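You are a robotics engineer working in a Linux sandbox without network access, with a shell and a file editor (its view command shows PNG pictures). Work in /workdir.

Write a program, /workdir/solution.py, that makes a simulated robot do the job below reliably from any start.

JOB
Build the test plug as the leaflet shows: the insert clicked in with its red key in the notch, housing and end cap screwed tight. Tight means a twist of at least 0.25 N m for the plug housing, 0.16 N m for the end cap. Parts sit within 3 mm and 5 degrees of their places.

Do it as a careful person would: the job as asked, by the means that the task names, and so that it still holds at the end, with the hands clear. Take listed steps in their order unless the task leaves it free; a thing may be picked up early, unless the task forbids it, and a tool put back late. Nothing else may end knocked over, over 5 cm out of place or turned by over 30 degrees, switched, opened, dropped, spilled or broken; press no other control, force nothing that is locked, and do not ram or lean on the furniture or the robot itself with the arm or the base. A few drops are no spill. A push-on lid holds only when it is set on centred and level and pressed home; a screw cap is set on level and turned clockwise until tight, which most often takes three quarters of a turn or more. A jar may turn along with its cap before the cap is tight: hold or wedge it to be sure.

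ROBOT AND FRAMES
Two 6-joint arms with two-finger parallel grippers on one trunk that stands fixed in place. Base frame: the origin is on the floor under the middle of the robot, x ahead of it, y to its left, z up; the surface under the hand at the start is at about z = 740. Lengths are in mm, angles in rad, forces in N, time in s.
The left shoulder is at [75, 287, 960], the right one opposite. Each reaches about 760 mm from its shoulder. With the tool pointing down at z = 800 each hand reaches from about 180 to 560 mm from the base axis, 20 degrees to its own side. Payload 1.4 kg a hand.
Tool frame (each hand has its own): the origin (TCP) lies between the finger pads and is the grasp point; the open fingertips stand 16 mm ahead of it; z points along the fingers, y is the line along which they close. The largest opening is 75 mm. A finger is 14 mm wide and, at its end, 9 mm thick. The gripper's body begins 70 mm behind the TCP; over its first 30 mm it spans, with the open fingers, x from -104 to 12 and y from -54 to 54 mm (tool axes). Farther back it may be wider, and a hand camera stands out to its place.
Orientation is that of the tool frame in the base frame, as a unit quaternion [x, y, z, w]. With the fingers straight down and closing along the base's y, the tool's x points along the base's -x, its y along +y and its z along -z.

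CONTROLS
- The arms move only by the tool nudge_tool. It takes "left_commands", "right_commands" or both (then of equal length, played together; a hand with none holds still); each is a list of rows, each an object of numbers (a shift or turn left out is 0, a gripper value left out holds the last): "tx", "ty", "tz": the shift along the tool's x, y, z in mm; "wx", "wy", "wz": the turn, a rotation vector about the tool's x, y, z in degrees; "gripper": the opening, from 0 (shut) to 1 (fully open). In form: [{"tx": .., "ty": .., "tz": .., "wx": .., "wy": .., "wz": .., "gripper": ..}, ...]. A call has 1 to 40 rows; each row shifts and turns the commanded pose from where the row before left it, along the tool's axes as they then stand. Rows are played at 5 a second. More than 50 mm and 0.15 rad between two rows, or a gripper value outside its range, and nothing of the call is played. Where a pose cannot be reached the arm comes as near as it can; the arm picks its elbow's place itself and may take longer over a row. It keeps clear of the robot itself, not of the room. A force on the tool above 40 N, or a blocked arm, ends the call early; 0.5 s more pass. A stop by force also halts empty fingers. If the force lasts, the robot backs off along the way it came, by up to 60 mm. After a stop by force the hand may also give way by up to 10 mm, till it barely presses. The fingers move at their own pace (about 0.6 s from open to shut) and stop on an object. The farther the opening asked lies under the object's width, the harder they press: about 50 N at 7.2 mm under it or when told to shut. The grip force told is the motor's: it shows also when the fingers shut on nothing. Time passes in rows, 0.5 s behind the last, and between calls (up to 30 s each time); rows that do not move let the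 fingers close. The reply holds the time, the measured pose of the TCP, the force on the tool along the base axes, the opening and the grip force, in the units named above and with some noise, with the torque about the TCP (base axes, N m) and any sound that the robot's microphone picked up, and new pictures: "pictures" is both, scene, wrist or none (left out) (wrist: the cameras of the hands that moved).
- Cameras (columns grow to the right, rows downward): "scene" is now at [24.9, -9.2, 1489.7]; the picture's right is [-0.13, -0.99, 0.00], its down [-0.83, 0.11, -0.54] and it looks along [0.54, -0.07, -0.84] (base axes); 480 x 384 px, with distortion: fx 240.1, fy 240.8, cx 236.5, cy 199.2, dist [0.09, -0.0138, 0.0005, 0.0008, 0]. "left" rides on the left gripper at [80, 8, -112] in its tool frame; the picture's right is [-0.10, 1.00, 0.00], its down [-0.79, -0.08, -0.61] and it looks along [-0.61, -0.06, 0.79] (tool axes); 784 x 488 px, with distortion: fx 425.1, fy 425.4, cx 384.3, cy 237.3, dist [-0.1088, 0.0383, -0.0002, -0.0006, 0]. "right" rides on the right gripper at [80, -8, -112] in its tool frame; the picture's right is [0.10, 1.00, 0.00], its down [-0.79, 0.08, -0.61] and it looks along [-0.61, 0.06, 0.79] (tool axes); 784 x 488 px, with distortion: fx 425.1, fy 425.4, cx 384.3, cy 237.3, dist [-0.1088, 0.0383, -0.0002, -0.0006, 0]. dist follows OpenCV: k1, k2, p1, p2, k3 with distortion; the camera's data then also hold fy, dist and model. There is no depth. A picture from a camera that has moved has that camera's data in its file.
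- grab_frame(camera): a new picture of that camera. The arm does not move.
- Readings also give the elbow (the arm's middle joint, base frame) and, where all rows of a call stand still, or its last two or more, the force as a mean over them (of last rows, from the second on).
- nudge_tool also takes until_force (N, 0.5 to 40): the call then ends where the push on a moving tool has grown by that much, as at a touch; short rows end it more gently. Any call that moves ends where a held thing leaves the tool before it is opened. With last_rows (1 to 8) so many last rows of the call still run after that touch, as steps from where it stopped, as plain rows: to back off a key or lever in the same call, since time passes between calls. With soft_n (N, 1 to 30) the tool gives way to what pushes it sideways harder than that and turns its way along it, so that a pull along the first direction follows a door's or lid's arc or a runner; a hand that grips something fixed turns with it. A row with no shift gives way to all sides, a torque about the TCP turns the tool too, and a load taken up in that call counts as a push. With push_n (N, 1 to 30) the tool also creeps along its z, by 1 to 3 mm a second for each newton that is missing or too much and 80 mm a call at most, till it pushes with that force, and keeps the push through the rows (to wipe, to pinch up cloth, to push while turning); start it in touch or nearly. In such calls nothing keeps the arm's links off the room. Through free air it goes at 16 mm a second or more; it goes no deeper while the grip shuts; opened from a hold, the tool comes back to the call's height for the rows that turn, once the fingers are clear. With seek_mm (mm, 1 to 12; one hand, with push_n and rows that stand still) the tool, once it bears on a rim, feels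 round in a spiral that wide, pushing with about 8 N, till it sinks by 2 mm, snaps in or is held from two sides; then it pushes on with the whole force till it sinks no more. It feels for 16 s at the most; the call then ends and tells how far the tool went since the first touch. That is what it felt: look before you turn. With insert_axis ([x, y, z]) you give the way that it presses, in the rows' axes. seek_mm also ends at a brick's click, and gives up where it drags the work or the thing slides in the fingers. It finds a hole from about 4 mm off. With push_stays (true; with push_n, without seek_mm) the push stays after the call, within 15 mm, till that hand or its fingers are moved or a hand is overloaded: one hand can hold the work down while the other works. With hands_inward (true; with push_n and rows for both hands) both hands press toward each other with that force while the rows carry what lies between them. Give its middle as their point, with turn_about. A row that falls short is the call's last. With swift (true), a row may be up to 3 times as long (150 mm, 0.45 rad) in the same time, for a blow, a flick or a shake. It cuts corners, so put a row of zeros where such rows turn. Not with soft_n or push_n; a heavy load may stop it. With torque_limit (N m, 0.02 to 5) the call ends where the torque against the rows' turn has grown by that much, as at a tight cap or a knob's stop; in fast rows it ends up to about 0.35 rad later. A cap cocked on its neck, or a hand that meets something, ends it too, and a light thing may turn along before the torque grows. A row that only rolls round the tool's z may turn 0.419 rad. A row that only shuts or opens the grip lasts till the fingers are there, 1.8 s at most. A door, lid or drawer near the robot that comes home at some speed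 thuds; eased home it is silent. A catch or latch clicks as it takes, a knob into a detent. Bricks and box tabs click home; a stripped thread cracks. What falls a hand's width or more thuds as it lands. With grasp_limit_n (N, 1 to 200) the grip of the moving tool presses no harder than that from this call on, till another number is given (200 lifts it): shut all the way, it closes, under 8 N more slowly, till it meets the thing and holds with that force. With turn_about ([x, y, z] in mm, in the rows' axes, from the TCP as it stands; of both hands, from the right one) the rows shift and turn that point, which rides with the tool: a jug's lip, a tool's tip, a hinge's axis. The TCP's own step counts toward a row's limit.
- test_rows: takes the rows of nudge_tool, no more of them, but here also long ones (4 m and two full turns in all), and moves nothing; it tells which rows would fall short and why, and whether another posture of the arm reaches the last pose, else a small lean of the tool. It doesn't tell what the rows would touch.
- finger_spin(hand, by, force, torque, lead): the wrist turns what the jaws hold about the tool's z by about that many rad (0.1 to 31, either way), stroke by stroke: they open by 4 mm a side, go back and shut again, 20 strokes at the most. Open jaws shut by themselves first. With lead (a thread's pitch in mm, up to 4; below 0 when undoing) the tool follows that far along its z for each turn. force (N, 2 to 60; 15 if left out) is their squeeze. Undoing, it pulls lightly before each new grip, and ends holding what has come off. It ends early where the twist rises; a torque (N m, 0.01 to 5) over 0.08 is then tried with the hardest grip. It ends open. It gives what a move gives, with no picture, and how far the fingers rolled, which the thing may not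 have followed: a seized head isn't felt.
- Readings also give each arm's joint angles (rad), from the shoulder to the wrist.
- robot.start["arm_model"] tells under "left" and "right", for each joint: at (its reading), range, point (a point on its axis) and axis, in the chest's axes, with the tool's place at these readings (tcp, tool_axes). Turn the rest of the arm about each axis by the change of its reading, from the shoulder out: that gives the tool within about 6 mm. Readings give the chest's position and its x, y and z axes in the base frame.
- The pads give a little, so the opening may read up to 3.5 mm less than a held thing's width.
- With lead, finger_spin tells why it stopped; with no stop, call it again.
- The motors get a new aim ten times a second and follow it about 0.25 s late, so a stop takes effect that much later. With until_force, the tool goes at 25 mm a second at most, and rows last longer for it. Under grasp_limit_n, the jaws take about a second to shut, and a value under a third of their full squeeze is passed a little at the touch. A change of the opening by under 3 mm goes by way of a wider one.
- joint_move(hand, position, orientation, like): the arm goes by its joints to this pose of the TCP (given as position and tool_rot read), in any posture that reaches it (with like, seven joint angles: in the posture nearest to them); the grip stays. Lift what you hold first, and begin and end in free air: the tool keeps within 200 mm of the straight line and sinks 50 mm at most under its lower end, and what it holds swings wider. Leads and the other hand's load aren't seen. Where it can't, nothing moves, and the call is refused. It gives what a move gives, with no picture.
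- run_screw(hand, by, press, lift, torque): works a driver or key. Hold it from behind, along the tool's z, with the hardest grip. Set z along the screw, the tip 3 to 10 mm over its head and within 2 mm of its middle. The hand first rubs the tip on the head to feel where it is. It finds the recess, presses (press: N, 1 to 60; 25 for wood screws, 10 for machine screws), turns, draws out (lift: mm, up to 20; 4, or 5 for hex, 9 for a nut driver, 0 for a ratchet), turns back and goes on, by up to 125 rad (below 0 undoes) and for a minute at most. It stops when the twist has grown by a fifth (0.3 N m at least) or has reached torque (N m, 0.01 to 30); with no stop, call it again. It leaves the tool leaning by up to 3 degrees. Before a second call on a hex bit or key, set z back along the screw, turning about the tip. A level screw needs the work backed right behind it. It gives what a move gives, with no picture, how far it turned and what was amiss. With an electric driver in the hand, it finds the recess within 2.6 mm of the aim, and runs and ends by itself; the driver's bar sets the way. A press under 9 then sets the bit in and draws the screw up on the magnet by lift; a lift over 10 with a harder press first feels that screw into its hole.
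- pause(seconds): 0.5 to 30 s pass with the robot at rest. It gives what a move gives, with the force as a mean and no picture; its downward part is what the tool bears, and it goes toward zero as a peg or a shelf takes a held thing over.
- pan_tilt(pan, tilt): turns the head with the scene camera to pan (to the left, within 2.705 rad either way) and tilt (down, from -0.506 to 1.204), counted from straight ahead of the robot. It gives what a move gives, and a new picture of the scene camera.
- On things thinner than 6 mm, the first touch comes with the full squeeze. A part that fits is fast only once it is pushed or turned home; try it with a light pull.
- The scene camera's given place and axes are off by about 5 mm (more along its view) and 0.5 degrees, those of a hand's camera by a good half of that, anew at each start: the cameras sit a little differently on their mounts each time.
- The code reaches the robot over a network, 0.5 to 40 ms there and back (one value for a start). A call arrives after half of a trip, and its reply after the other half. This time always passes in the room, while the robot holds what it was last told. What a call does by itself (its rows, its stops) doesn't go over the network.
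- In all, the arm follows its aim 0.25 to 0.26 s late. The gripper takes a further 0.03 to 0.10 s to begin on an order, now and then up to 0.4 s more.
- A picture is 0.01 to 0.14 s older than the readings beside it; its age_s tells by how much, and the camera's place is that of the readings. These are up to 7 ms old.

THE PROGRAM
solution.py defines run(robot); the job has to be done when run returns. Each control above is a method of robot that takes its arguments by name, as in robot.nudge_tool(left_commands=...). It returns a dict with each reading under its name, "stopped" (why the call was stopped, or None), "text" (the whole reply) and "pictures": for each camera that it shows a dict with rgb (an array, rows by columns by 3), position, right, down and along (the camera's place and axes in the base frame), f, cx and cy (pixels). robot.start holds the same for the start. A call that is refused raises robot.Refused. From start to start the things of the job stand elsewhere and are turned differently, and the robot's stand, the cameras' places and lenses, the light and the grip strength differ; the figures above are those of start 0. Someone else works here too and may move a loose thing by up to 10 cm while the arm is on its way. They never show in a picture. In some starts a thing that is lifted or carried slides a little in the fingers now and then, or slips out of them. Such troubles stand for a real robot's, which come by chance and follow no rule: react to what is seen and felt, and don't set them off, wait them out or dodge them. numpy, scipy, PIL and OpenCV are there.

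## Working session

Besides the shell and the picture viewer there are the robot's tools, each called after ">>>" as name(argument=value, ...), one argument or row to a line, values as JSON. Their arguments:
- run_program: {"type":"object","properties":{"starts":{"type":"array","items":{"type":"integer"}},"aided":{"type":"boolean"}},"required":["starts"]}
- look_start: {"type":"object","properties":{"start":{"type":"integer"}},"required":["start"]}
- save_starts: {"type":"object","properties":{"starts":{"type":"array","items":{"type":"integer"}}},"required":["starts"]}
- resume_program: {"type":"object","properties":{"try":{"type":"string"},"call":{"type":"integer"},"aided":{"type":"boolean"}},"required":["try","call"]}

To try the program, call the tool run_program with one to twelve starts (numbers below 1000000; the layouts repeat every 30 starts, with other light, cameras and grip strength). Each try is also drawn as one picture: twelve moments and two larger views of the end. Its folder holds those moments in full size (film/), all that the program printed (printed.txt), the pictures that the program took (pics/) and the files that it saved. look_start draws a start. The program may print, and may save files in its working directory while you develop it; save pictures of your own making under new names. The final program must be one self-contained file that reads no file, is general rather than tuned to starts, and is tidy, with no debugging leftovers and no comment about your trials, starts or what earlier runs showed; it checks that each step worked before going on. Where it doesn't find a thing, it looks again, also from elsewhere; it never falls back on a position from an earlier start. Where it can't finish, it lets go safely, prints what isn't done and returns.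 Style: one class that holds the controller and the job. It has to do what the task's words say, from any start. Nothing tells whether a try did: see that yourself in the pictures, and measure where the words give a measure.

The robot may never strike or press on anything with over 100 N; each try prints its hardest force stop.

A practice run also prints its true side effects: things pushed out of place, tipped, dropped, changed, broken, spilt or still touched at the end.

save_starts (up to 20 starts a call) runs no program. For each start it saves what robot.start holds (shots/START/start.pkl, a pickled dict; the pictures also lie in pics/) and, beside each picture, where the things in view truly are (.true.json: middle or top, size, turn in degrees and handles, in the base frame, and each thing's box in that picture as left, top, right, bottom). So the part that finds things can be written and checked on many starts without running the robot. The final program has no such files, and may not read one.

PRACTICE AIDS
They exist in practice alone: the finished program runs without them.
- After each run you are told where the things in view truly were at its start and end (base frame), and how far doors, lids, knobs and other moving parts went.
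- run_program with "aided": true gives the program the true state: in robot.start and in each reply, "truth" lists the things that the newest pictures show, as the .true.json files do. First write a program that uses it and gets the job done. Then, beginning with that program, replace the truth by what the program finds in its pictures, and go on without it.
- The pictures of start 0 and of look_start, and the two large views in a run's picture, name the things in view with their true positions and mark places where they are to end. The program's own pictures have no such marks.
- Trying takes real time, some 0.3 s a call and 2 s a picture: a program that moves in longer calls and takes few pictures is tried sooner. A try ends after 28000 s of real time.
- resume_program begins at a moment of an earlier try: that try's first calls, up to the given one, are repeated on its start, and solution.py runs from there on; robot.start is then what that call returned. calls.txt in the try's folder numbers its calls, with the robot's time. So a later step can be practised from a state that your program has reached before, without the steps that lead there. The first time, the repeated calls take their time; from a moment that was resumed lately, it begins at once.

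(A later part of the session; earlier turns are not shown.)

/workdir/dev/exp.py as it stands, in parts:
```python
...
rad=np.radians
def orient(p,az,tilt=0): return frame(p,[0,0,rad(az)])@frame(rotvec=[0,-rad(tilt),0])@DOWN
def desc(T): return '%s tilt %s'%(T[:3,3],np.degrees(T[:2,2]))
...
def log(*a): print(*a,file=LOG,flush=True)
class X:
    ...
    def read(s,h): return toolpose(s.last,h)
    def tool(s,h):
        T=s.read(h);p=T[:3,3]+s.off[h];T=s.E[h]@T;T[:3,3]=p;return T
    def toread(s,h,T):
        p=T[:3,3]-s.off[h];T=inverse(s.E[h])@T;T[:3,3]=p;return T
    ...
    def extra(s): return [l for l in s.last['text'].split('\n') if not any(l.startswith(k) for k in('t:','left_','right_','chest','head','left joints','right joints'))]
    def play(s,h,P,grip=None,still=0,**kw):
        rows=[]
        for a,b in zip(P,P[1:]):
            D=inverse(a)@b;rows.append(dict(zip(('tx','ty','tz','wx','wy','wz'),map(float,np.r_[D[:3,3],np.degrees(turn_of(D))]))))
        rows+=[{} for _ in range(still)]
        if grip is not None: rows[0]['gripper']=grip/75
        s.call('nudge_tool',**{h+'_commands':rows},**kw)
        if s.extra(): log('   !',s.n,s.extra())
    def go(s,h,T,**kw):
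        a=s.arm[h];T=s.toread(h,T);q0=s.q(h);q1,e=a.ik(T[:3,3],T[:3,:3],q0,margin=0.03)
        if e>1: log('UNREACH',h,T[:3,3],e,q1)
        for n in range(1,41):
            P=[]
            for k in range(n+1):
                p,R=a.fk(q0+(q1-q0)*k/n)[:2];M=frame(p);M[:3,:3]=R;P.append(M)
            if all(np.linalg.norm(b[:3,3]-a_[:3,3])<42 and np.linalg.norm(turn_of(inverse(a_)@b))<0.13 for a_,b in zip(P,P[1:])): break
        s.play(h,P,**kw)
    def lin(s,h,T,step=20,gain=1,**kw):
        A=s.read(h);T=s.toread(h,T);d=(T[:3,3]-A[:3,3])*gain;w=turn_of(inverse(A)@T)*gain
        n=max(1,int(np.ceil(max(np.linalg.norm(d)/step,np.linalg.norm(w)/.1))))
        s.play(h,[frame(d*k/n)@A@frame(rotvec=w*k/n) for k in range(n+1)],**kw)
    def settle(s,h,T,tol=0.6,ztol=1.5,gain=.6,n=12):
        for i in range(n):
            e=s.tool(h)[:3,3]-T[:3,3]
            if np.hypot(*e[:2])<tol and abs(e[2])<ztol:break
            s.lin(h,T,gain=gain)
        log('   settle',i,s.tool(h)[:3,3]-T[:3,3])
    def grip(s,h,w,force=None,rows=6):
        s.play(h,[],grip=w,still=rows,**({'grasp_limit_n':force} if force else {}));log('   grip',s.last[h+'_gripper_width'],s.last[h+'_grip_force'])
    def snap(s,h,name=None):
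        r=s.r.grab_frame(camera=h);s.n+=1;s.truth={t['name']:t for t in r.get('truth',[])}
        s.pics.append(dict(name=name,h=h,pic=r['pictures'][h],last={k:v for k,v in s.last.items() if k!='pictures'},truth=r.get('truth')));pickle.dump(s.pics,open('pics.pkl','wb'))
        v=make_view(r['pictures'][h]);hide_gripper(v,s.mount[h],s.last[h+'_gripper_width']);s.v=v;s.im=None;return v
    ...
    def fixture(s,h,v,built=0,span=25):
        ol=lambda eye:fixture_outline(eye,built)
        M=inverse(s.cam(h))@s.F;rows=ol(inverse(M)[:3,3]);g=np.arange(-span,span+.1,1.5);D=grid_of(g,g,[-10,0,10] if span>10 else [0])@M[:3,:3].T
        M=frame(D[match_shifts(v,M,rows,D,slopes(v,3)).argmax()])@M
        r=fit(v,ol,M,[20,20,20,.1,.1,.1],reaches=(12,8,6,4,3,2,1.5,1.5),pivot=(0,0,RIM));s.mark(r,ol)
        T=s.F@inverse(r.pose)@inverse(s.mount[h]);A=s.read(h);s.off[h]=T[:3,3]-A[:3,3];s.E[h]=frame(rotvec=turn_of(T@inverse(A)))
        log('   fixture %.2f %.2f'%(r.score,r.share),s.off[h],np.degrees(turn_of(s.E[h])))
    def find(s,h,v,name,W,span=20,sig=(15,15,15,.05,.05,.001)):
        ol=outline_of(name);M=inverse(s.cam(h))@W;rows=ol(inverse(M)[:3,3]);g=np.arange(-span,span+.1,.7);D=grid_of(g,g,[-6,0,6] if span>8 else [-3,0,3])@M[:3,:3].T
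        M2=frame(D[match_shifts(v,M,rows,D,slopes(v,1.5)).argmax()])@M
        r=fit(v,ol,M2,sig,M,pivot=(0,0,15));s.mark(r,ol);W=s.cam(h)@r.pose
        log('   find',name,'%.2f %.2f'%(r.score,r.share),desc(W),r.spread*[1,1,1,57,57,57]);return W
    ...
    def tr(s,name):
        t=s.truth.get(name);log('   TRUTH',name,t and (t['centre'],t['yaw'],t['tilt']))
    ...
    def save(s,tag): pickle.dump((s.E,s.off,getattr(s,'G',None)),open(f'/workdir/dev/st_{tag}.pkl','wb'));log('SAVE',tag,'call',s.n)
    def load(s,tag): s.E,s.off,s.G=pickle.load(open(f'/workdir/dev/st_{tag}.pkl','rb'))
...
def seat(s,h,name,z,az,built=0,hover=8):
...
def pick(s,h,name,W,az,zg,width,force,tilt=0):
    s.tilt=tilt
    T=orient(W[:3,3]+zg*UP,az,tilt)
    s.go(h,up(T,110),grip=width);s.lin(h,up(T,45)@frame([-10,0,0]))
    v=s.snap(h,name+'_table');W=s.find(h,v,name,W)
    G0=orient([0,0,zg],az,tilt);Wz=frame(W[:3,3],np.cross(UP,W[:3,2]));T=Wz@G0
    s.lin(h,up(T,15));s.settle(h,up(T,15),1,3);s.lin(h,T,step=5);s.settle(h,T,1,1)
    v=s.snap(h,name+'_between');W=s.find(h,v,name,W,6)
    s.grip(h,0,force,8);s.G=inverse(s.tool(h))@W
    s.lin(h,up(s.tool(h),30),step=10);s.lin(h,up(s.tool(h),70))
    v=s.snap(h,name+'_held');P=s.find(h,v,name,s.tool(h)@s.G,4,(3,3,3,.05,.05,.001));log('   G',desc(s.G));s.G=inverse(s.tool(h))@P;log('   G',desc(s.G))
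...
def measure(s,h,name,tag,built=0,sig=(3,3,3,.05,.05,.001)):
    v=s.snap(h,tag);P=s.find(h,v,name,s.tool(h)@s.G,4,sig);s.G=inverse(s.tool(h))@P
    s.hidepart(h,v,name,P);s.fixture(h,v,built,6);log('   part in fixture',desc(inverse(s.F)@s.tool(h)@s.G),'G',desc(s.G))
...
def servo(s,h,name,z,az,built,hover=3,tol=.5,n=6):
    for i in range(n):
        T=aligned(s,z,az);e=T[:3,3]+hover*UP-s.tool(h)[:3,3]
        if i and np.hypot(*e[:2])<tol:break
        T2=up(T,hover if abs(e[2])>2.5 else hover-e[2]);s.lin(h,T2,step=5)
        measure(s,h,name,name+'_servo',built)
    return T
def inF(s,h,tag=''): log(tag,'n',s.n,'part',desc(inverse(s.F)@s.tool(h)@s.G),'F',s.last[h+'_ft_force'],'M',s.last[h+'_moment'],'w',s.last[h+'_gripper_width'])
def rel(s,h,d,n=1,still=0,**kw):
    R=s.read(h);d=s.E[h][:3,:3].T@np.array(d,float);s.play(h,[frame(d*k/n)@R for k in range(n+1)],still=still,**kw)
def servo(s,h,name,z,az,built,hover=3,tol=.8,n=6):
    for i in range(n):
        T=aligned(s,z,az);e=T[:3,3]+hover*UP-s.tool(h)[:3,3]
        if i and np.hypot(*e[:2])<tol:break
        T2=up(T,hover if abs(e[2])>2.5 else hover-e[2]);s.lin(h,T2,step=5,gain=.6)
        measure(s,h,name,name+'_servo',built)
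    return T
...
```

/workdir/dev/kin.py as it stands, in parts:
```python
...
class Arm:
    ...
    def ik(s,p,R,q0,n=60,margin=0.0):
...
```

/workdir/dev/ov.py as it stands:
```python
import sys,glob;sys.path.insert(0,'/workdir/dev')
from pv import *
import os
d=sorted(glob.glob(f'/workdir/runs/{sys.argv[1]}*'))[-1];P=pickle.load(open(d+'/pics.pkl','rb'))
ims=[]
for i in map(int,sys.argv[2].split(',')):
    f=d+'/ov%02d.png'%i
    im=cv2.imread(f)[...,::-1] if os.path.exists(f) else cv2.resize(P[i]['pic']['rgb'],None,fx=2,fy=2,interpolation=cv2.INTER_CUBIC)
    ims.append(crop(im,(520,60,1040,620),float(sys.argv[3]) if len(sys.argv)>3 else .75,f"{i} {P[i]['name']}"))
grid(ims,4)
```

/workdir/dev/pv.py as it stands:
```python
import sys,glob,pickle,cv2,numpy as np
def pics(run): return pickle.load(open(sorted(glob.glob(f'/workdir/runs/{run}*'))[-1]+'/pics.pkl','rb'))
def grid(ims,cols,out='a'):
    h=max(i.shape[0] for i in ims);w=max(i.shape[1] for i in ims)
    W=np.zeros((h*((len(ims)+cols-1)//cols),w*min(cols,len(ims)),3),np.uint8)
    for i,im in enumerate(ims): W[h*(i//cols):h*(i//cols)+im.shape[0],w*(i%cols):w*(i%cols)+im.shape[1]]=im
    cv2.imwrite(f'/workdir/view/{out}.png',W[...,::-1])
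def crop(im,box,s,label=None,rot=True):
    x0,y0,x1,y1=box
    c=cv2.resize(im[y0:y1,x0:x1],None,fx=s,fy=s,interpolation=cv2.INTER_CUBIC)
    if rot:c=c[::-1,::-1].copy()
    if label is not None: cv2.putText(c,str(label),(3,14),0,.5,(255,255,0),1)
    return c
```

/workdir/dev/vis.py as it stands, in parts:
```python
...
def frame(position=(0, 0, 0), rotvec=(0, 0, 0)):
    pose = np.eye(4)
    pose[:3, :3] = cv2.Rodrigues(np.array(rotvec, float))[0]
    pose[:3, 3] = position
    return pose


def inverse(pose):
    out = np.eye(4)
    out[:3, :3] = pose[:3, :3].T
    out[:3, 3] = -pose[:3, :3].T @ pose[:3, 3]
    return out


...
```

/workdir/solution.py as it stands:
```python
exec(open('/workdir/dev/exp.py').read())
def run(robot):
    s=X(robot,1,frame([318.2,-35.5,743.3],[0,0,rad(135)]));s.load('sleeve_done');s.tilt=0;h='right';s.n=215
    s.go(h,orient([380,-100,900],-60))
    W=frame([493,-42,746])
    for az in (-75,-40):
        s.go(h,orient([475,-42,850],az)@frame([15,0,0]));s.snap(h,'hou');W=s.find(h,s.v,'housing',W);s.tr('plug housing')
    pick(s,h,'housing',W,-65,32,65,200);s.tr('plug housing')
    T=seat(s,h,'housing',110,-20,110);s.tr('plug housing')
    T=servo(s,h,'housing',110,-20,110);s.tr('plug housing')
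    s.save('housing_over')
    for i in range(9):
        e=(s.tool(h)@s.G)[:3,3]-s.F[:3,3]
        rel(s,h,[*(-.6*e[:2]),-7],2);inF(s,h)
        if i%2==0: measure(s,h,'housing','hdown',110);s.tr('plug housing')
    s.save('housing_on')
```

```bash
cd /workdir; grep -v -e '  fixture' $(ls -d runs/* | tail -1)/out.txt; python3 dev/ov.py 019 0,2,3,4,6,-4,-2,-1
```

```text
UNREACH right [376.63 -83.96 904.19] 553.2456792587241 [ 0.56 -0.05  2.21  0.92  1.55 -2.03]
UNREACH right [467.75 -11.47 854.19] 492.0834992016132 [ 0.6   0.49  1.76  0.84  1.56 -2.03]
   find housing 0.37 1.00 [491.67 -41.3  743.37] tilt [-0.63  1.83] [0.13 0.35 0.51 0.32 0.18 0.06]
   TRUTH plug housing ([493.0, -42.0, 776.0], -113.0, 16)
UNREACH right [460.14 -16.32 854.19] 621.7890946733554 [ 0.58  0.37  1.94  0.77  1.56 -2.03]
   find housing 0.32 0.82 [491.18 -57.59 737.02] tilt [-0.87  2.76] [0.16 0.68 0.67 0.43 0.24 0.06]
   TRUTH plug housing ([493.0, -42.0, 776.0], -113.0, 16)
UNREACH right [487.81 -41.55 883.21] 544.9765632534353 [ 0.51  0.41  1.75  0.93  1.55 -2.03]
   ! 222 ['right hand out of reach, approached as far as the arm can: row 1 (row 1: joint 6 at its end (1 is at the shoulder); short by 3.0 mm and 0.07 rad)']
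   find housing 0.44 1.00 [495.39 -40.32 730.66] tilt [-1.59  4.91] [0.14 0.66 0.74 0.42 0.2  0.06]
   ! 224 ['right hand out of reach, approached as far as the arm can: row 1 (row 1: joint 6 at its end (1 is at the shoulder); short by 5.0 mm and 0.087 rad)']
   ! 225 ['right hand out of reach, approached as far as the arm can: row 1 (row 1: joint 6 at its end (1 is at the shoulder); short by 5.0 mm and 0.105 rad)']
   ! 226 ['right hand out of reach, approached as far as the arm can: row 1 (row 1: joint 6 at its end (1 is at the shoulder); short by 6.0 mm and 0.105 rad)']
   ! 227 ['right hand out of reach, approached as far as the arm can: row 1 (row 1: joint 6 at its end (1 is at the shoulder); short by 5.0 mm and 0.087 rad)']
   ! 228 ['right hand out of reach, approached as far as the arm can: row 1 (row 1: joint 6 at its end (1 is at the shoulder); short by 6.0 mm and 0.087 rad)']
   ! 229 ['right hand out of reach, approached as far as the arm can: row 1 (row 1: joint 6 at its end (1 is at the shoulder); short by 6.0 mm and 0.087 rad)']
   ! 230 ['right hand out of reach, approached as far as the arm can: row 1 (row 1: joint 6 at its end (1 is at the shoulder); short by 5.0 mm and 0.087 rad)']
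   ! 231 ['right hand out of reach, approached as far as the arm can: row 1 (row 1: joint 6 at its end (1 is at the shoulder); short by 5.0 mm and 0.087 rad)']
   ! 232 ['right hand out of reach, approached as far as the arm can: row 1 (row 1: joint 6 at its end (1 is at the shoulder); short by 5.0 mm and 0.087 rad)']
   ! 233 ['right hand out of reach, approached as far as the arm can: row 1 (row 1: joint 6 at its end (1 is at the shoulder); short by 5.0 mm and 0.087 rad)']
   ! 234 ['right hand out of reach, approached as far as the arm can: row 1 (row 1: joint 6 at its end (1 is at the shoulder); short by 5.0 mm and 0.087 rad)']
   ! 235 ['right hand out of reach, approached as far as the arm can: row 1 (row 1: joint 6 at its end (1 is at the shoulder); short by 5.0 mm and 0.087 rad)']
   ! 236 ['right hand out of reach, approached as far as the arm can: row 1 (row 1: joint 6 at its end (1 is at the shoulder); short by 5.0 mm and 0.087 rad)']
   settle 11 [ -72.24 -101.56   92.88]
   ! 237 ['right hand out of reach, approached as far as the arm can: row 1 (row 1: joint 6 at its end (1 is at the shoulder); short by 4.0 mm and 0.07 rad)']
   ! 238 ['right hand out of reach, approached as far as the arm can: row 1 (row 1: joint 6 at its end (1 is at the shoulder); short by 6.0 mm and 0.087 rad)']
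   ! 239 ['right hand out of reach, approached as far as the arm can: row 1 (row 1: joint 6 at its end (1 is at the shoulder); short by 6.0 mm and 0.087 rad)']
   ! 240 ['right hand out of reach, approached as far as the arm can: row 1 (row 1: joint 6 at its end (1 is at the shoulder); short by 6.0 mm and 0.087 rad)']
   ! 241 ['right hand out of reach, approached as far as the arm can: row 1 (row 1: joint 6 at its end (1 is at the shoulder); short by 6.0 mm and 0.087 rad)']
   ! 242 ['right hand out of reach, approached as far as the arm can: row 1 (row 1: joint 6 at its end (1 is at the shoulder); short by 6.0 mm and 0.087 rad)']
   ! 243 ['right hand out of reach, approached as far as the arm can: row 1 (row 1: joint 6 at its end (1 is at the shoulder); short by 6.0 mm and 0.087 rad)']
   ! 244 ['right hand out of reach, approached as far as the arm can: row 1 (row 1: joint 6 at its end (1 is at the shoulder); short by 5.0 mm and 0.087 rad)']
   ! 245 ['right hand out of reach, approached as far as the arm can: row 1 (row 1: joint 6 at its end (1 is at the shoulder); short by 5.0 mm and 0.087 rad)']
   ! 246 ['right hand out of reach, approached as far as the arm can: row 1 (row 1: joint 6 at its end (1 is at the shoulder); short by 6.0 mm and 0.087 rad)']
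   ! 247 ['right hand out of reach, approached as far as the arm can: row 1 (row 1: joint 6 at its end (1 is at the shoulder); short by 5.0 mm and 0.087 rad)']
   ! 248 ['right hand out of reach, approached as far as the arm can: row 1 (row 1: joint 6 at its end (1 is at the shoulder); short by 5.0 mm and 0.087 rad)']
   ! 249 ['right hand out of reach, approached as far as the arm can: row 1 (row 1: joint 6 at its end (1 is at the shoulder); short by 5.0 mm and 0.087 rad)']
   settle 11 [-74.54 -89.16 105.68]
   find housing 0.40 1.00 [497.54 -35.87 728.04] tilt [-2.62  4.09] [0.13 0.56 0.73 0.43 0.22 0.06]
   grip 0.2 43.0
   find housing 0.13 1.00 [492.8  -36.89 821.4 ] tilt [-2.6   4.23] [0.25 0.8  1.45 0.62 0.42 0.06]
   G [  14.12 -120.18  137.84] tilt [-2.5  -1.35]
   G [  11.02 -118.33  137.95] tilt [-2.66 -0.99]
   TRUTH plug housing ([493.0, -42.0, 776.0], -113.0, 16)
UNREACH right [ 360.48   92.36 1036.74] 98.04220643855926 [0.85 0.79 0.55 1.38 1.62 1.15]
   ! 256 ['right hand out of reach, approached as far as the arm can: row 1 (row 1: joint 4 at its end (1 is at the shoulder); short by 3.0 mm and 0.052 rad)']
   find housing 0.16 1.00 [378.17  22.33 868.04] tilt [-14.05 -15.78] [0.2  0.79 1.12 0.75 0.37 0.06]
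   part in fixture [  5.47 -90.21 122.7 ] tilt [-3.05 20.46] G [   6.31 -119.    135.26] tilt [-3.38 -1.98]
   ! 258 ['right hand out of reach, approached as far as the arm can: row 1 (row 1: joint 4 at its end (1 is at the shoulder); short by 9.0 mm and 0.07 rad)']
   find housing 0.18 1.00 [377.43  30.46 865.32] tilt [-12.12 -16.26] [0.2  0.87 1.05 0.81 0.38 0.06]
   part in fixture [  3.26 -92.82 120.22] tilt [-2.57 19.97] G [   4.76 -118.99  133.81] tilt [-3.15 -1.95]
   TRUTH plug housing ([493.0, -42.0, 776.0], -113.0, 16)
   ! 260 ['right hand out of reach, approached as far as the arm can: row 4 (row 4: joint 4 at its end (1 is at the shoulder); short by 3.0 mm and 0.035 rad)']
   find housing 0.21 1.00 [371.1   16.95 858.65] tilt [-10.02 -13.54] [0.12 0.76 1.04 0.72 0.26 0.06]
   part in fixture [ -1.04 -73.69 115.49] tilt [-2.41 16.85] G [   0.35 -119.85  132.22] tilt [-3.54 -1.6 ]
   find housing 0.17 1.00 [347.96  -5.06 847.56] tilt [-9.35 -8.83] [0.12 0.73 1.18 0.71 0.32 0.06]
   part in fixture [  1.17 -37.34 106.99] tilt [ 1.17 15.72] G [   0.9  -118.14  135.94] tilt [-1.   -1.73]
   ! 264 ['right hand out of reach, approached as far as the arm can: row 1 (row 1: joint 4 at its end (1 is at the shoulder); short by 3.0 mm and 0.052 rad)']
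   find housing 0.17 1.00 [344.89  -9.77 847.22] tilt [-13.11  -9.09] [0.14 0.73 1.17 0.66 0.33 0.06]
   part in fixture [  0.42 -36.97 102.82] tilt [ 3.39 15.43] G [  -2.22 -113.87  137.44] tilt [ 0.85 -1.98]
   ! 266 ['right hand out of reach, approached as far as the arm can: row 1 (row 1: joint 4 at its end (1 is at the shoulder); short by 3.0 mm and 0.07 rad)']
   find housing 0.18 1.00 [343.79  -8.7  846.72] tilt [-13.53  -9.47] [0.13 0.68 1.04 0.66 0.26 0.06]
   part in fixture [  0.19 -37.14 103.96] tilt [ 2.68 16.31] G [  -1.14 -114.68  137.41] tilt [ 0.68 -2.62]
   ! 268 ['right hand out of reach, approached as far as the arm can: row 1 (row 1: joint 4 at its end (1 is at the shoulder); short by 4.0 mm and 0.087 rad)']
   find housing 0.17 1.00 [343.31 -11.66 844.95] tilt [-11.87  -7.43] [0.14 0.66 1.22 0.59 0.34 0.06]
   part in fixture [ -0.04 -34.36 101.43] tilt [ 3.29 13.47] G [  -2.89 -110.93  138.8 ] tilt [ 0.33 -0.94]
   ! 270 ['right hand out of reach, approached as far as the arm can: row 1 (row 1: joint 4 at its end (1 is at the shoulder); short by 2.0 mm and 0.07 rad)']
   find housing 0.16 1.00 [343.07  -7.74 846.86] tilt [-11.96  -8.29] [0.12 0.71 1.2  0.72 0.32 0.06]
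   part in fixture [  1.17 -38.06 103.31] tilt [ 2.48 14.08] G [  -2.22 -111.55  137.92] tilt [-0.19 -1.4 ]
   TRUTH plug housing ([493.0, -42.0, 776.0], -113.0, 16)
SAVE housing_over call 271
 n 272 part [-2.24 -1.18 95.09] tilt [ 2.56 11.71] F [5.3, 8.3, 4.3] M [-0.04, 0.04, 0.02] w 0.2
   find housing 0.16 1.00 [323.52 -38.96 838.  ] tilt [-11.34  -4.57] [0.19 0.66 1.25 0.55 0.38 0.06]
   part in fixture [-5.87 -3.14 93.31] tilt [4.71 9.56] G [  -5.81 -113.17  138.56] tilt [ 1.64 -0.05]
   TRUTH plug housing ([493.0, -42.0, 776.0], -113.0, 16)
 n 274 part [-4.13 -1.32 85.07] tilt [4.64 9.25] F [2.1, 1.4, 0.4] M [-0.02, 0.0, 0.01] w 0.2
 n 275 part [-1.93 -1.08 78.08] tilt [4.58 9.35] F [2.6, 1.9, 1.3] M [-0.04, 0.04, 0.01] w 0.2
   find housing 0.19 1.00 [315.88 -32.51 820.75] tilt [-9.74 -4.83] [0.21 0.73 1.46 0.45 0.36 0.06]
   part in fixture [ 3.15 -0.63 77.6 ] tilt [ 4.34 10.48] G [  -0.35 -111.39  138.78] tilt [ 1.03 -1.39]
   TRUTH plug housing ([493.0, -42.0, 776.0], -113.0, 16)
 n 277 part [ 2.74 -0.73 71.01] tilt [ 4.39 10.63] F [7.5, 7.7, 3.1] M [-0.07, 0.06, 0.01] w 0.2
 n 278 part [ 1.89 -1.34 64.08] tilt [ 4.46 10.55] F [2.6, 2.2, 2.0] M [-0.07, 0.03, -0.03] w 0.2
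   find housing 0.24 1.00 [318.01 -33.65 806.23] tilt [-10.17  -2.32] [0.12 0.54 1.19 0.35 0.22 0.06]
   part in fixture [ 2.54 -0.92 63.16] tilt [5.32 9.04] G [  -0.54 -111.86  139.92] tilt [1.29 0.64]
   TRUTH plug housing ([493.0, -42.0, 776.0], -113.0, 16)
 n 280 part [ 1.63 -0.02 54.97] tilt [5.33 9.03] F [3.5, 3.7, 1.0] M [-0.05, 0.02, -0.02] w 0.2
 n 281 part [ 1.53 -0.85 49.98] tilt [5.35 9.2 ] F [3.8, 5.0, 2.3] M [-0.03, 0.03, -0.03] w 0.2
   find housing 0.30 1.00 [319.46 -33.77 791.99] tilt [-7.72 -0.48] [0.16 0.44 1.03 0.34 0.26 0.06]
   part in fixture [ 0.29 -1.68 48.74] tilt [4.94 5.74] G [  -1.98 -111.38  141.48] tilt [-0.37  3.66]
   TRUTH plug housing ([493.0, -42.0, 776.0], -113.0, 16)
 n 283 part [-0.4  -0.76 40.52] tilt [4.91 5.58] F [1.0, 1.4, 1.7] M [-0.02, 0.02, -0.01] w 0.2
 n 284 part [-0.04 -0.93 32.94] tilt [4.84 5.66] F [4.1, 4.6, 1.5] M [-0.05, 0.04, 0.03] w 0.2
   find housing 0.39 1.00 [319.59 -31.7  772.14] tilt [-7.48 -1.26] [0.12 0.35 0.74 0.35 0.2  0.06]
   part in fixture [ 1.08 -3.36 29.21] tilt [4.52 6.21] G [  -1.01 -108.66  145.85] tilt [-0.55  3.  ]
   TRUTH plug housing ([493.0, -42.0, 776.0], -113.0, 16)
SAVE housing_on call 285
```

View /workdir/view/a.png

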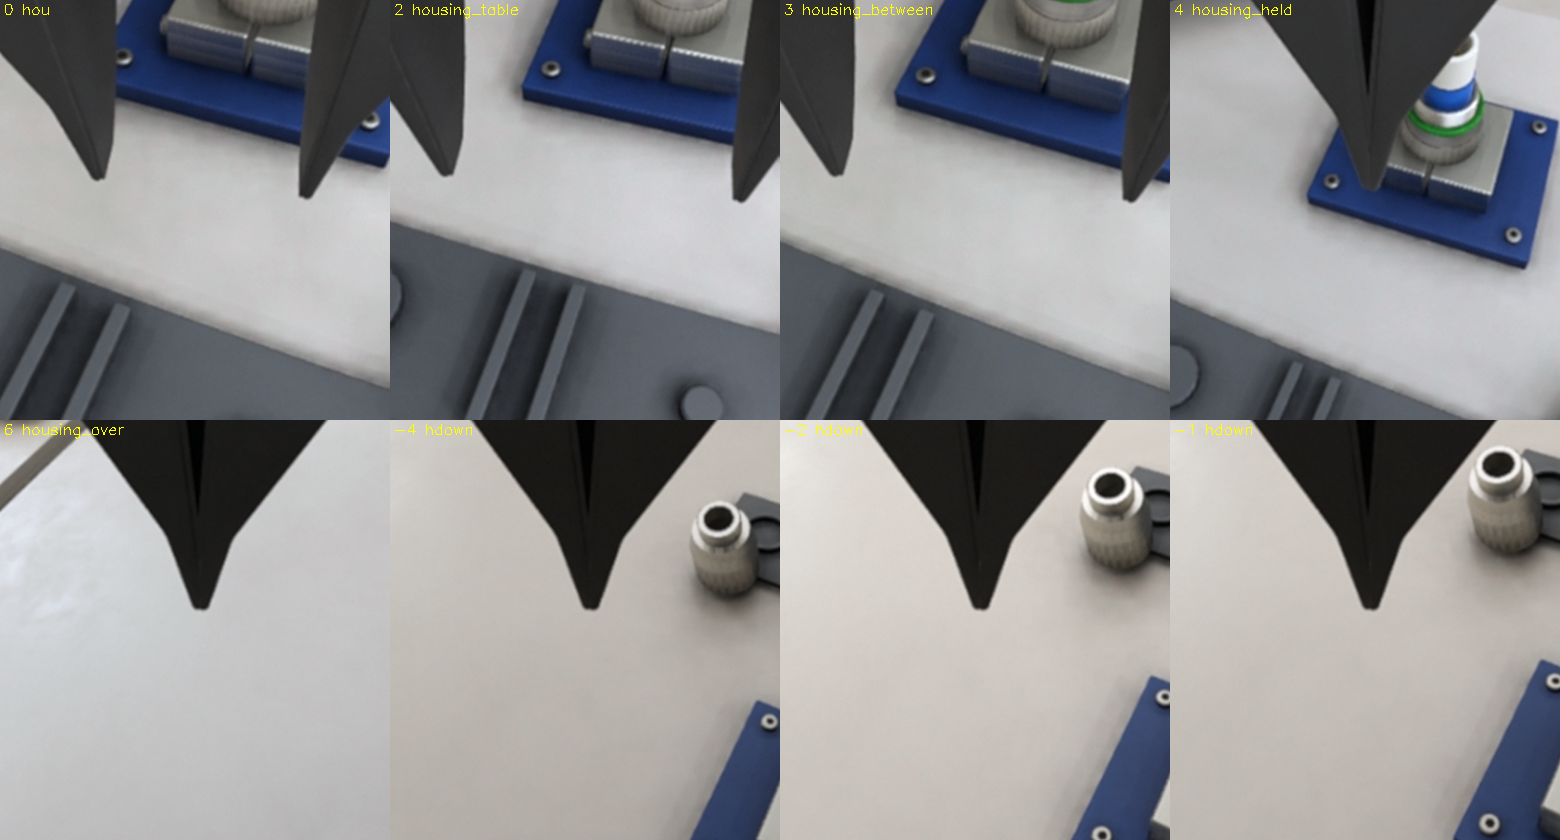

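```bash
cd /workdir; python3 - <<'EOF'
s=open('dev/exp.py').read()
s=s.replace("q1,e=a.ik(T[:3,3],T[:3,:3],q0,margin=0.03)\n        if e>1: log('UNREACH',h,T[:3,3],e,q1)","q1,e=a.ik(T[:3,3],T[:3,:3],np.r_[q0[0],.4,1.7,.9,1.57,0],margin=0.03)\n        if e>1: raise Exception(('UNREACH',h,T[:3,3],e,q1))")
s=s.replace("if s.extra(): log('   !',s.n,s.extra())","if s.extra(): log('   !',s.n,s.extra())\n        if 'out of reach' in s.last['text']: raise Exception('reach')")
s=s.replace("v=s.snap(h,name+'_table');W=s.find(h,v,name,W)","v=s.snap(h,name+'_table');W=s.find(h,v,name,W,sig=(15,15,15,.2,.2,.001))")
open('dev/exp.py','w').write(s)
s=open('solution.py').read()
s=s.replace("W=s.find(h,s.v,'housing',W)","W=s.find(h,s.v,'housing',W,sig=(15,15,15,.3,.3,.001))")
s=s.replace("W=frame([493,-42,746])","W=frame([493,-42,776],np.cross(UP,[.7,.7,0])*rad(15))@frame([0,0,-31])")
open('solution.py','w').write(s)
EOF
```

```text
(no output)
```

>>> resume_program(
  try="015_start1",
  call=215,
  aided=true,
)

```text
start 1: the program crashed; ended at 242 s after 17 calls; force stops 0; side effects: plug housing is still touched; picture: runs/020_start1/film.png
truly, at the start (base frame, mm): sealing ring middle [422.0, -170.0, 757.0], turned -137.0 degrees; spacer sleeve middle [245.0, -207.0, 751.0], turned -64.0 degrees; contact insert middle [398.0, 104.0, 765.0], turned -14.0 degrees; plug housing middle [493.0, -42.0, 776.0], turned -113.0 degrees; end cap middle [337.0, -300.0, 755.0], turned -128.0 degrees; leaflet middle [500.0, -370.0, 873.0], turned -138.0 degrees; peg board middle [422.0, -170.0, 747.0], turned -137.0 degrees
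truly, at the end (base frame, mm): sealing ring middle [318.0, -35.0, 804.0], turned -110.0 degrees; spacer sleeve middle [318.0, -35.0, 841.0], turned -63.0 degrees; contact insert middle [317.0, -34.0, 817.0], turned -135.0 degrees; plug housing middle [502.0, -34.0, 812.0], turned -121.0 degrees; end cap middle [337.0, -300.0, 755.0], turned -128.0 degrees; peg board middle [422.0, -170.0, 747.0], turned -137.0 degrees; leaflet middle [500.0, -370.0, 873.0], turned -138.0 degrees
Traceback (most recent call last):
  File "solution.py", line 8, in run
    pick(s,h,'housing',W,-65,32,65,200);s.tr('plug housing')
    ~~~~^^^^^^^^^^^^^^^^^^^^^^^^^^^^^^^
  File "<string>", line 111, in pick
  File "<string>", line 47, in lin
  File "<string>", line 34, in play
Exception: reach
```

```bash
cd /workdir; grep -v -e '  fixture' $(ls -d runs/* | tail -1)/out.txt | cut -c1-130 | head -60; python3 dev/ov.py 020 0,1,2,3,4,6,-3,-1
```

```text
   find housing 0.48 1.00 [476.02 -50.89 751.46] tilt [ 7.41 10.98] [0.29 0.25 0.65 0.27 0.29 0.06]
   TRUTH plug housing ([493.0, -42.0, 776.0], -113.0, 16)
   find housing 0.45 1.00 [479.65 -57.08 743.39] tilt [ 8.78 10.6 ] [0.46 0.2  0.57 0.26 0.41 0.06]
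   TRUTH plug housing ([493.0, -42.0, 776.0], -113.0, 16)
   find housing 0.49 1.00 [481.03 -54.67 747.7 ] tilt [ 5.13 10.39] [0.3  0.22 0.4  0.28 0.31 0.06]
   settle 2 [ 0.3   0.37 -0.14]
   settle 1 [ 0.4  -0.33  0.46]
   find housing 0.32 1.00 [484.2  -54.39 742.65] tilt [5.39 9.85] [0.16 0.19 0.28 0.24 0.22 0.06]
   grip 41.4 56.4
   ! 232 ['right hand out of reach, approached as far as the arm can: row 2 (row 2: joint 4 at its end (1 is at the shoulder); shoTraceback (most recent call last):
  File "/workdir/dev/ov.py", line 8, in <module>
    im=cv2.imread(f)[...,::-1] if os.path.exists(f) else cv2.resize(P[i]['pic']['rgb'],None,fx=2,fy=2,interpolation=cv2.INTER_CUBIC)
                                                                    ~^^^
IndexError: list index out of range
```

View /workdir/view/a.png

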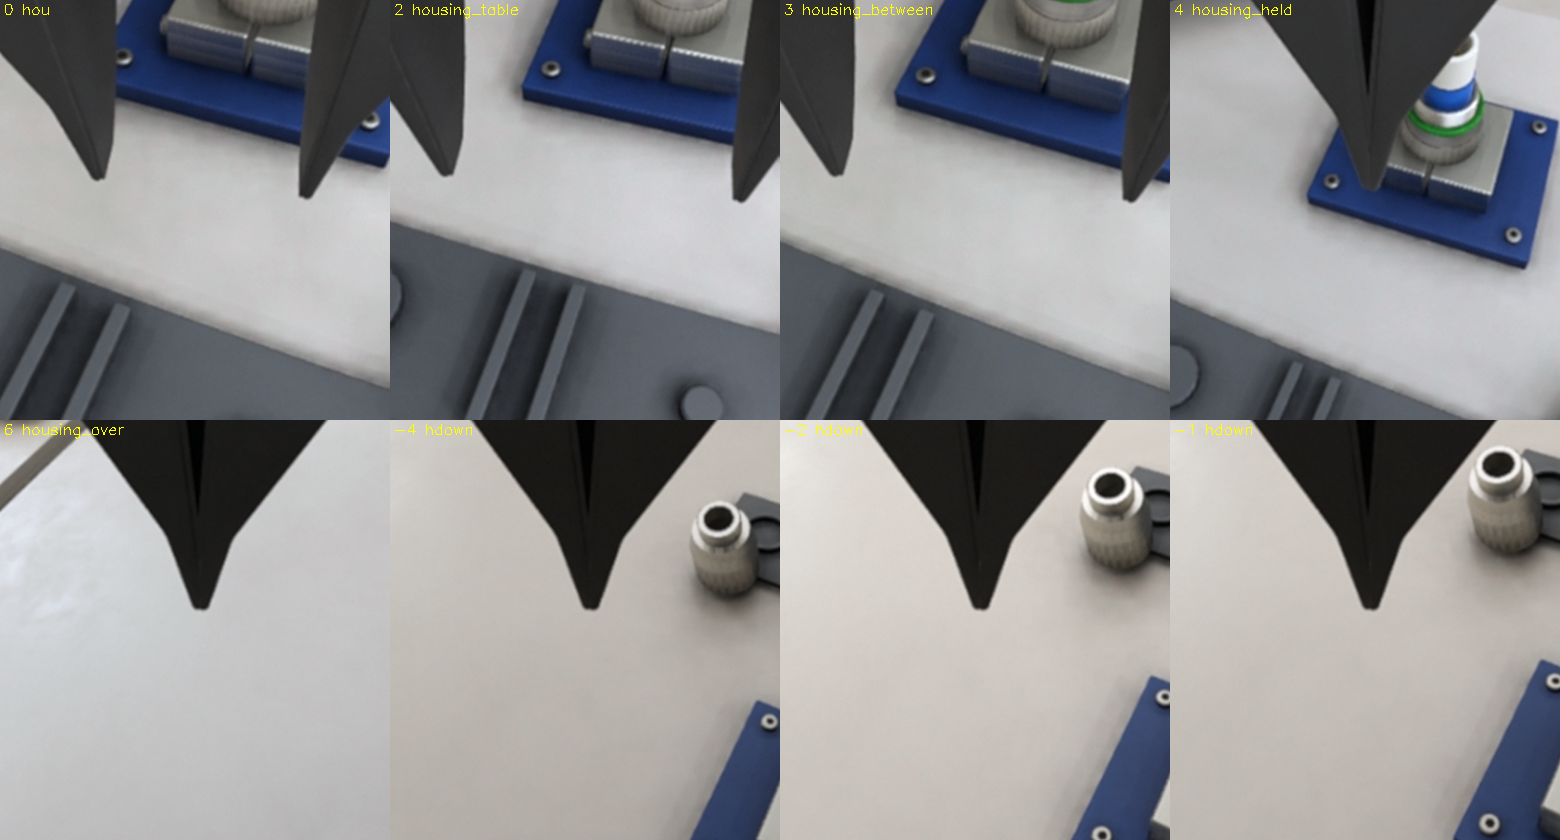

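```bash
cd /workdir; rm view/a.png; cat > solution.py <<'EOF'
exec(open('/workdir/dev/exp.py').read())
def run(robot):
    s=X(robot,1,frame([318.2,-35.5,743.3],[0,0,rad(135)]));s.load('sleeve_done');s.tilt=0;h='right';s.n=231
    s.G=inverse(orient([0,0,32],0))
    s.go(h,orient([420,-100,860],-20));s.go(h,orient([380,-100,920],-20))
    v=s.snap(h,'held');P=s.find(h,v,'housing',s.tool(h)@s.G,6,(5,3,5,.1,.1,.001));s.G=inverse(s.tool(h))@P;log(desc(s.G));s.tr('plug housing')
    T=seat(s,h,'housing',110,-20,110);s.tr('plug housing')
    T=servo(s,h,'housing',110,-20,110);s.tr('plug housing')
    s.save('housing_over')
    for i in range(9):
        e=(s.tool(h)@s.G)[:3,3]-s.F[:3,3]
        rel(s,h,[*(-.6*e[:2]),-7],2);inF(s,h)
        if i%2==0: measure(s,h,'housing','hdown',110);s.tr('plug housing')
    s.save('housing_on')
EOF
```

```text
(no output)
```

>>> resume_program(
  try="020_start1",
  call=231,
  aided=true,
)

```text
start 1: the program ran to its end; ended at 260 s after 26 calls; force stops 0; side effects: plug housing is still touched; picture: runs/021_start1/film.png
truly, at the start (base frame, mm): sealing ring middle [422.0, -170.0, 757.0], turned -137.0 degrees; spacer sleeve middle [245.0, -207.0, 751.0], turned -64.0 degrees; contact insert middle [398.0, 104.0, 765.0], turned -14.0 degrees; plug housing middle [493.0, -42.0, 776.0], turned -113.0 degrees; end cap middle [337.0, -300.0, 755.0], turned -128.0 degrees; leaflet middle [500.0, -370.0, 873.0], turned -138.0 degrees; peg board middle [422.0, -170.0, 747.0], turned -137.0 degrees
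truly, at the end (base frame, mm): sealing ring middle [318.0, -35.0, 804.0], turned -110.0 degrees; spacer sleeve middle [318.0, -35.0, 841.0], turned -63.0 degrees; plug housing middle [318.0, -35.0, 843.0], turned -76.0 degrees; end cap middle [337.0, -300.0, 755.0], turned -128.0 degrees; peg board middle [422.0, -170.0, 747.0], turned -137.0 degrees; leaflet middle [500.0, -370.0, 873.0], turned -138.0 degrees
```

```bash
cd /workdir; grep -v -e '  fixture' -e '  find' $(ls -d runs/* | tail -1)/out.txt | cut -c1-130 | head -60; python3 dev/ov.py 021 0,2,-3,-1
```

```text
[-3.34  0.97 36.64] tilt [ 1.42 -0.99]
   TRUTH plug housing ([383.0, -91.0, 919.0], -76.0, 7)
   part in fixture [  9.27  -3.78 124.15] tilt [2.49 3.06] G [-3.38  1.08 37.56] tilt [ 4.55 -1.7 ]
   part in fixture [ -1.49  -1.9  116.52] tilt [0.54 0.36] G [-3.21  1.12 37.26] tilt [ 4.61 -1.74]
   TRUTH plug housing ([321.0, -36.0, 891.0], -76.0, 1)
   part in fixture [ -0.6   -1.94 116.5 ] tilt [0.52 0.55] G [-3.19  1.11 36.94] tilt [ 4.94 -1.87]
   part in fixture [ -0.3    0.75 112.72] tilt [-0.19 -0.47] G [-2.99  1.11 37.43] tilt [ 4.24 -1.78]
   TRUTH plug housing ([319.0, -37.0, 887.0], -76.0, 0)
SAVE housing_over call 243
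 n 244 part [ -0.39  -0.42 107.31] tilt [-0.16 -0.31] F [1.5, 1.8, -1.1] M [-0.03, 0.03, -0.02] w 41.2
   part in fixture [ -0.63   0.22 107.67] tilt [-0.06 -0.46] G [-3.03  1.08 37.37] tilt [ 4.34 -1.75]
   TRUTH plug housing ([320.0, -37.0, 882.0], -76.0, 0)
 n 246 part [ -0.66  -1.04 101.27] tilt [-0.12 -0.37] F [-0.5, -0.4, -1.0] M [-0.02, 0.04, -0.01] w 41.2
 n 247 part [ 0.98 -0.41 93.67] tilt [-0.13 -0.36] F [4.2, 2.7, -0.7] M [-0.08, 0.03, 0.02] w 41.2
   part in fixture [-1.48 -0.12 94.18] tilt [0.94 0.14] G [-3.62  1.04 36.62] tilt [ 5.58 -1.91]
   TRUTH plug housing ([320.0, -37.0, 868.0], -76.0, 0)
 n 249 part [-2.16  1.08 86.68] tilt [ 0.89 -0.18] F [-4.0, -2.4, -1.4] M [-0.04, 0.07, -0.03] w 41.2
 n 250 part [-0.75  0.41 79.78] tilt [ 0.91 -0.02] F [0.2, -0.1, -0.7] M [-0.04, 0.03, 0.01] w 41.2
   part in fixture [-1.66  0.17 79.88] tilt [0.75 0.07] G [-3.65  1.06 36.79] tilt [ 5.51 -1.96]
   TRUTH plug housing ([319.0, -37.0, 854.0], -76.0, 0)
 n 252 part [-0.55 -1.34 73.38] tilt [0.78 0.23] F [1.9, 2.0, -0.6] M [-0.06, 0.05, 0.04] w 41.2
 n 253 part [ 0.6  -0.08 68.78] tilt [0.43 0.14] F [0.0, -0.3, 1.9] M [-0.1, -0.01, 0.02] w 41.2
   part in fixture [ 0.48 -0.   68.87] tilt [ 0.29 -0.13] G [-3.52  0.98 36.81] tilt [ 5.31 -1.8 ]
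   TRUTH plug housing ([318.0, -35.0, 843.0], -76.0, 0)
 n 255 part [ 0.18 -0.53 68.47] tilt [0.33 0.03] F [1.1, 1.7, 4.1] M [-0.22, -0.02, 0.0] w 41.2
 n 256 part [ 0.75 -0.67 68.27] tilt [0.32 0.03] F [2.8, 0.7, 8.4] M [-0.17, -0.03, 0.04] w 41.2
   part in fixture [ 0.47 -0.01 68.83] tilt [ 0.27 -0.11] G [-3.54  0.97 36.82] tilt [ 5.3  -1.79]
   TRUTH plug housing ([318.0, -35.0, 843.0], -76.0, 0)
SAVE housing_on call 257
```

View /workdir/view/a.png

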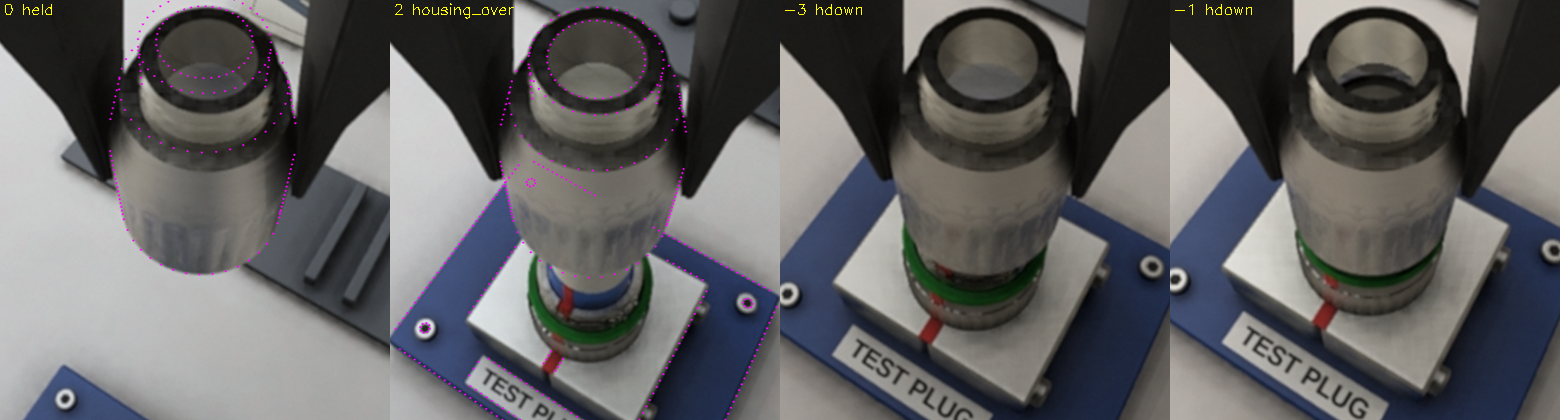

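```bash
cd /workdir
cat >> dev/exp.py <<'EOF'
def spin(s,h,deg,pitch=0,step=8,still=0,**kw):
    R=s.read(h);c=s.toread(h,frame([*s.F[:2,3],s.tool(h)[2,3]]))[:3,3];ax=s.E[h][:3,:3].T@UP;n=int(np.ceil(abs(deg)/step))
    if getattr(s,'cen',None) is not None: c=s.cen
    P=[frame(c-ax*pitch*deg*k/n/360)@frame(rotvec=-ax*rad(deg)*k/n)@frame(-c)@R for k in range(n+1)]
    s.play(h,P,still=still,**kw)
def azof(T): return np.degrees(np.arctan2(-T[0,1],T[1,1]))
def tw(s,h,name,tag=''):
    s.snap(h,tag);t=s.truth.get(name);log(tag,s.n,'az %.1f'%azof(s.tool(h)),s.tool(h)[:3,3]-s.F[:3,3],'F',np.round(s.last[h+'_ft_force']),'Mz',s.last[h+'_moment'][2],'w',s.last[h+'_gripper_width'],t and (t['centre'],t['yaw'],t['tilt']))
EOF
cat > solution.py <<'EOF'
exec(open('/workdir/dev/exp.py').read())
def run(robot):
    s=X(robot,1,frame([318.2,-35.5,743.3],[0,0,rad(135)]));s.load('housing_on');s.tilt=0;h='right';s.n=257;N='plug housing'
    rel(s,h,[0,0,6],2);tw(s,h,N)
    spin(s,h,40,3,torque_limit=.3);tw(s,h,N)
    s.grip(h,60);tw(s,h,N,'open')
    for k in range(5):
        spin(s,h,-180 if k else -185);T=orient(s.F[:3,3]+(68.7+30-1.5*k)*UP,120);s.lin(h,T);s.fixture(h,s.snap(h,'hcal'),131,6);s.settle(h,T,.8,2)
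        s.save('h%d'%k)
        s.grip(h,0,200,5);tw(s,h,N,'grip')
        for j in range(4):
            spin(s,h,45,3,torque_limit=.3);tw(s,h,N)
            if s.last['stopped']: log(s.last['stopped']);s.save('h_stop');return
        s.grip(h,60)
EOF
```

```text
(no output)
```

>>> resume_program(
  try="021_start1",
  call=257,
  aided=true,
)

```text
start 1: the program ran to its end; ended at 366 s after 97 calls; force stops 0; side effects: none; picture: runs/022_start1/film.png
truly, at the start (base frame, mm): sealing ring middle [422.0, -170.0, 757.0], turned -137.0 degrees; spacer sleeve middle [245.0, -207.0, 751.0], turned -64.0 degrees; contact insert middle [398.0, 104.0, 765.0], turned -14.0 degrees; plug housing middle [493.0, -42.0, 776.0], turned -113.0 degrees; end cap middle [337.0, -300.0, 755.0], turned -128.0 degrees; leaflet middle [500.0, -370.0, 873.0], turned -138.0 degrees; peg board middle [422.0, -170.0, 747.0], turned -137.0 degrees
truly, at the end (base frame, mm): sealing ring middle [318.0, -35.0, 804.0], turned -110.0 degrees; spacer sleeve middle [318.0, -35.0, 841.0], turned -63.0 degrees; plug housing middle [318.0, -35.0, 839.0], turned 65.0 degrees; end cap middle [337.0, -300.0, 755.0], turned -128.0 degrees; peg board middle [422.0, -170.0, 747.0], turned -137.0 degrees; leaflet middle [500.0, -370.0, 873.0], turned -138.0 degrees
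```

```bash
cd /workdir; grep -v -e '  find' -e '  grip' $(ls -d runs/* | tail -1)/out.txt | cut -c1-170 | head -60
```

```text
 259 az -19.9 [ -0.44   0.32 106.33] F [ 1. -1.  3.] Mz -0.03 w 41.2 ([318.0, -35.0, 843.0], -76.0, 0)
 261 az -58.9 [ -0.64   1.22 107.33] F [ 2. -1.  6.] Mz 0.1 w 41.4 ([318.0, -35.0, 843.0], -115.0, 0)
open 263 az -59.6 [  0.26   1.52 101.03] F [2. 1. 2.] Mz 0.07 w 60.0 ([318.0, -35.0, 843.0], -115.0, 0)
   fixture 0.84 0.84 [  2.81 -14.47  -3.64] [-2.51  1.94 -2.77]
   settle 2 [-0.29  0.63  1.36]
SAVE h0 call 268
grip 270 az 119.9 [ 0.61  0.13 99.16] F [-0. -1. -0.] Mz 0.03 w 40.8 ([318.0, -35.0, 843.0], -115.0, 0)
 272 az 75.4 [ 1.31 -3.07 97.76] F [-5. -8. -1.] Mz 0.12 w 40.8 ([318.0, -35.0, 843.0], -159.0, 0)
 274 az 30.9 [ 0.11 -3.07 97.16] F [ 2. -0. -0.] Mz 0.09 w 40.8 ([318.0, -35.0, 842.0], 156.0, 0)
 276 az -14.2 [-1.59 -3.67 97.06] F [-2. -4. -0.] Mz 0.08 w 40.8 ([318.0, -35.0, 842.0], 111.0, 0)
 278 az -59.5 [-2.99 -2.57 97.66] F [-2. -5.  2.] Mz 0.03 w 40.9 ([318.0, -35.0, 842.0], 65.0, 0)
   fixture 0.83 0.87 [  3.87 -16.36  -4.23] [-2.52  2.28 -3.27]
   settle 8 [-0.03  0.44 -0.03]
SAVE h1 call 290
grip 292 az 120.1 [ 0.67  0.44 96.67] F [0. 2. 1.] Mz 0.01 w 41.0 ([318.0, -35.0, 842.0], 66.0, 0)
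 294 az 75.9 [ 2.67 -1.36 95.37] F [1. 0. 1.] Mz 0.11 w 41.0 ([318.0, -35.0, 842.0], 21.0, 0)
 296 az 31.1 [ 1.57 -4.06 94.57] F [-4. -6.  0.] Mz 0.14 w 41.0 ([318.0, -35.0, 842.0], -24.0, 0)
 298 az -14.6 [ 1.17 -5.96 94.27] F [-0. -6. -0.] Mz 0.12 w 41.0 ([318.0, -35.0, 841.0], -70.0, 0)
 300 az -59.7 [-1.13 -5.96 95.77] F [7. 2. 2.] Mz 0.13 w 41.0 ([318.0, -35.0, 841.0], -115.0, 0)
   fixture 0.84 0.85 [  3.42 -15.15  -3.9 ] [-2.45  2.05 -3.19]
   settle 5 [-0.38  0.05 -0.2 ]
SAVE h2 call 309
grip 311 az 120.2 [ 0.62  0.55 96.1 ] F [-1. -1.  0.] Mz 0.05 w 41.0 ([318.0, -35.0, 841.0], -115.0, 0)
 313 az 76.0 [ 0.82 -1.05 94.6 ] F [-3. -6. -0.] Mz 0.1 w 41.0 ([318.0, -35.0, 841.0], -159.0, 0)
 315 az 30.9 [ 2.02 -3.15 93.8 ] F [2. 0. 0.] Mz 0.09 w 41.0 ([318.0, -35.0, 841.0], 156.0, 0)
 317 az -14.2 [ 0.62 -4.85 93.8 ] F [2. 1. 0.] Mz 0.08 w 41.0 ([318.0, -35.0, 841.0], 111.0, 0)
 319 az -59.3 [-1.48 -4.55 94.6 ] F [-1. -1. -0.] Mz 0.09 w 40.9 ([318.0, -35.0, 841.0], 65.0, 0)
   fixture 0.84 0.86 [  3.06 -15.76  -4.2 ] [-2.65  2.33 -3.2 ]
   settle 2 [ 0.26 -0.06  0.8 ]
SAVE h3 call 325
grip 327 az 120.1 [ 0.26  0.24 95.5 ] F [-1. -1. -0.] Mz 0.0 w 40.9 ([318.0, -35.0, 841.0], 65.0, 0)
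 329 az 76.2 [ 0.76 -2.56 94.  ] F [-3. -5. -0.] Mz 0.09 w 40.9 ([318.0, -35.0, 840.0], 22.0, 0)
 331 az 31.0 [ 1.06 -4.36 92.8 ] F [-2. -2.  1.] Mz 0.1 w 40.9 ([318.0, -35.0, 840.0], -23.0, 0)
 333 az -14.0 [-0.74 -5.16 92.7 ] F [-2. -4. -0.] Mz 0.05 w 40.8 ([318.0, -35.0, 840.0], -69.0, 0)
 335 az -59.7 [-2.54 -3.76 94.3 ] F [2. 0. 3.] Mz 0.06 w 40.8 ([318.0, -35.0, 840.0], -114.0, 0)
   fixture 0.85 0.85 [  3.74 -15.35  -3.8 ] [-2.37  2.04 -3.1 ]
   settle 4 [0.24 0.45 1.3 ]
SAVE h4 call 343
grip 345 az 119.9 [ 0.74  0.55 93.3 ] F [-1. -2.  0.] Mz 0.01 w 40.9 ([318.0, -35.0, 840.0], -114.0, 0)
 347 az 75.6 [ 0.94 -2.15 91.7 ] F [-1. -2. -1.] Mz 0.12 w 40.9 ([318.0, -35.0, 840.0], -159.0, 0)
 349 az 30.7 [ 0.64 -3.75 91.  ] F [-3. -3.  1.] Mz 0.1 w 40.9 ([318.0, -35.0, 839.0], 156.0, 0)
 351 az -14.3 [-0.46 -4.35 91.2 ] F [ 1. -2.  1.] Mz 0.09 w 40.9 ([318.0, -35.0, 839.0], 111.0, 0)
 353 az -60.0 [-1.96 -3.65 92.  ] F [3. 0. 4.] Mz 0.07 w 40.9 ([318.0, -35.0, 839.0], 65.0, 0)
```

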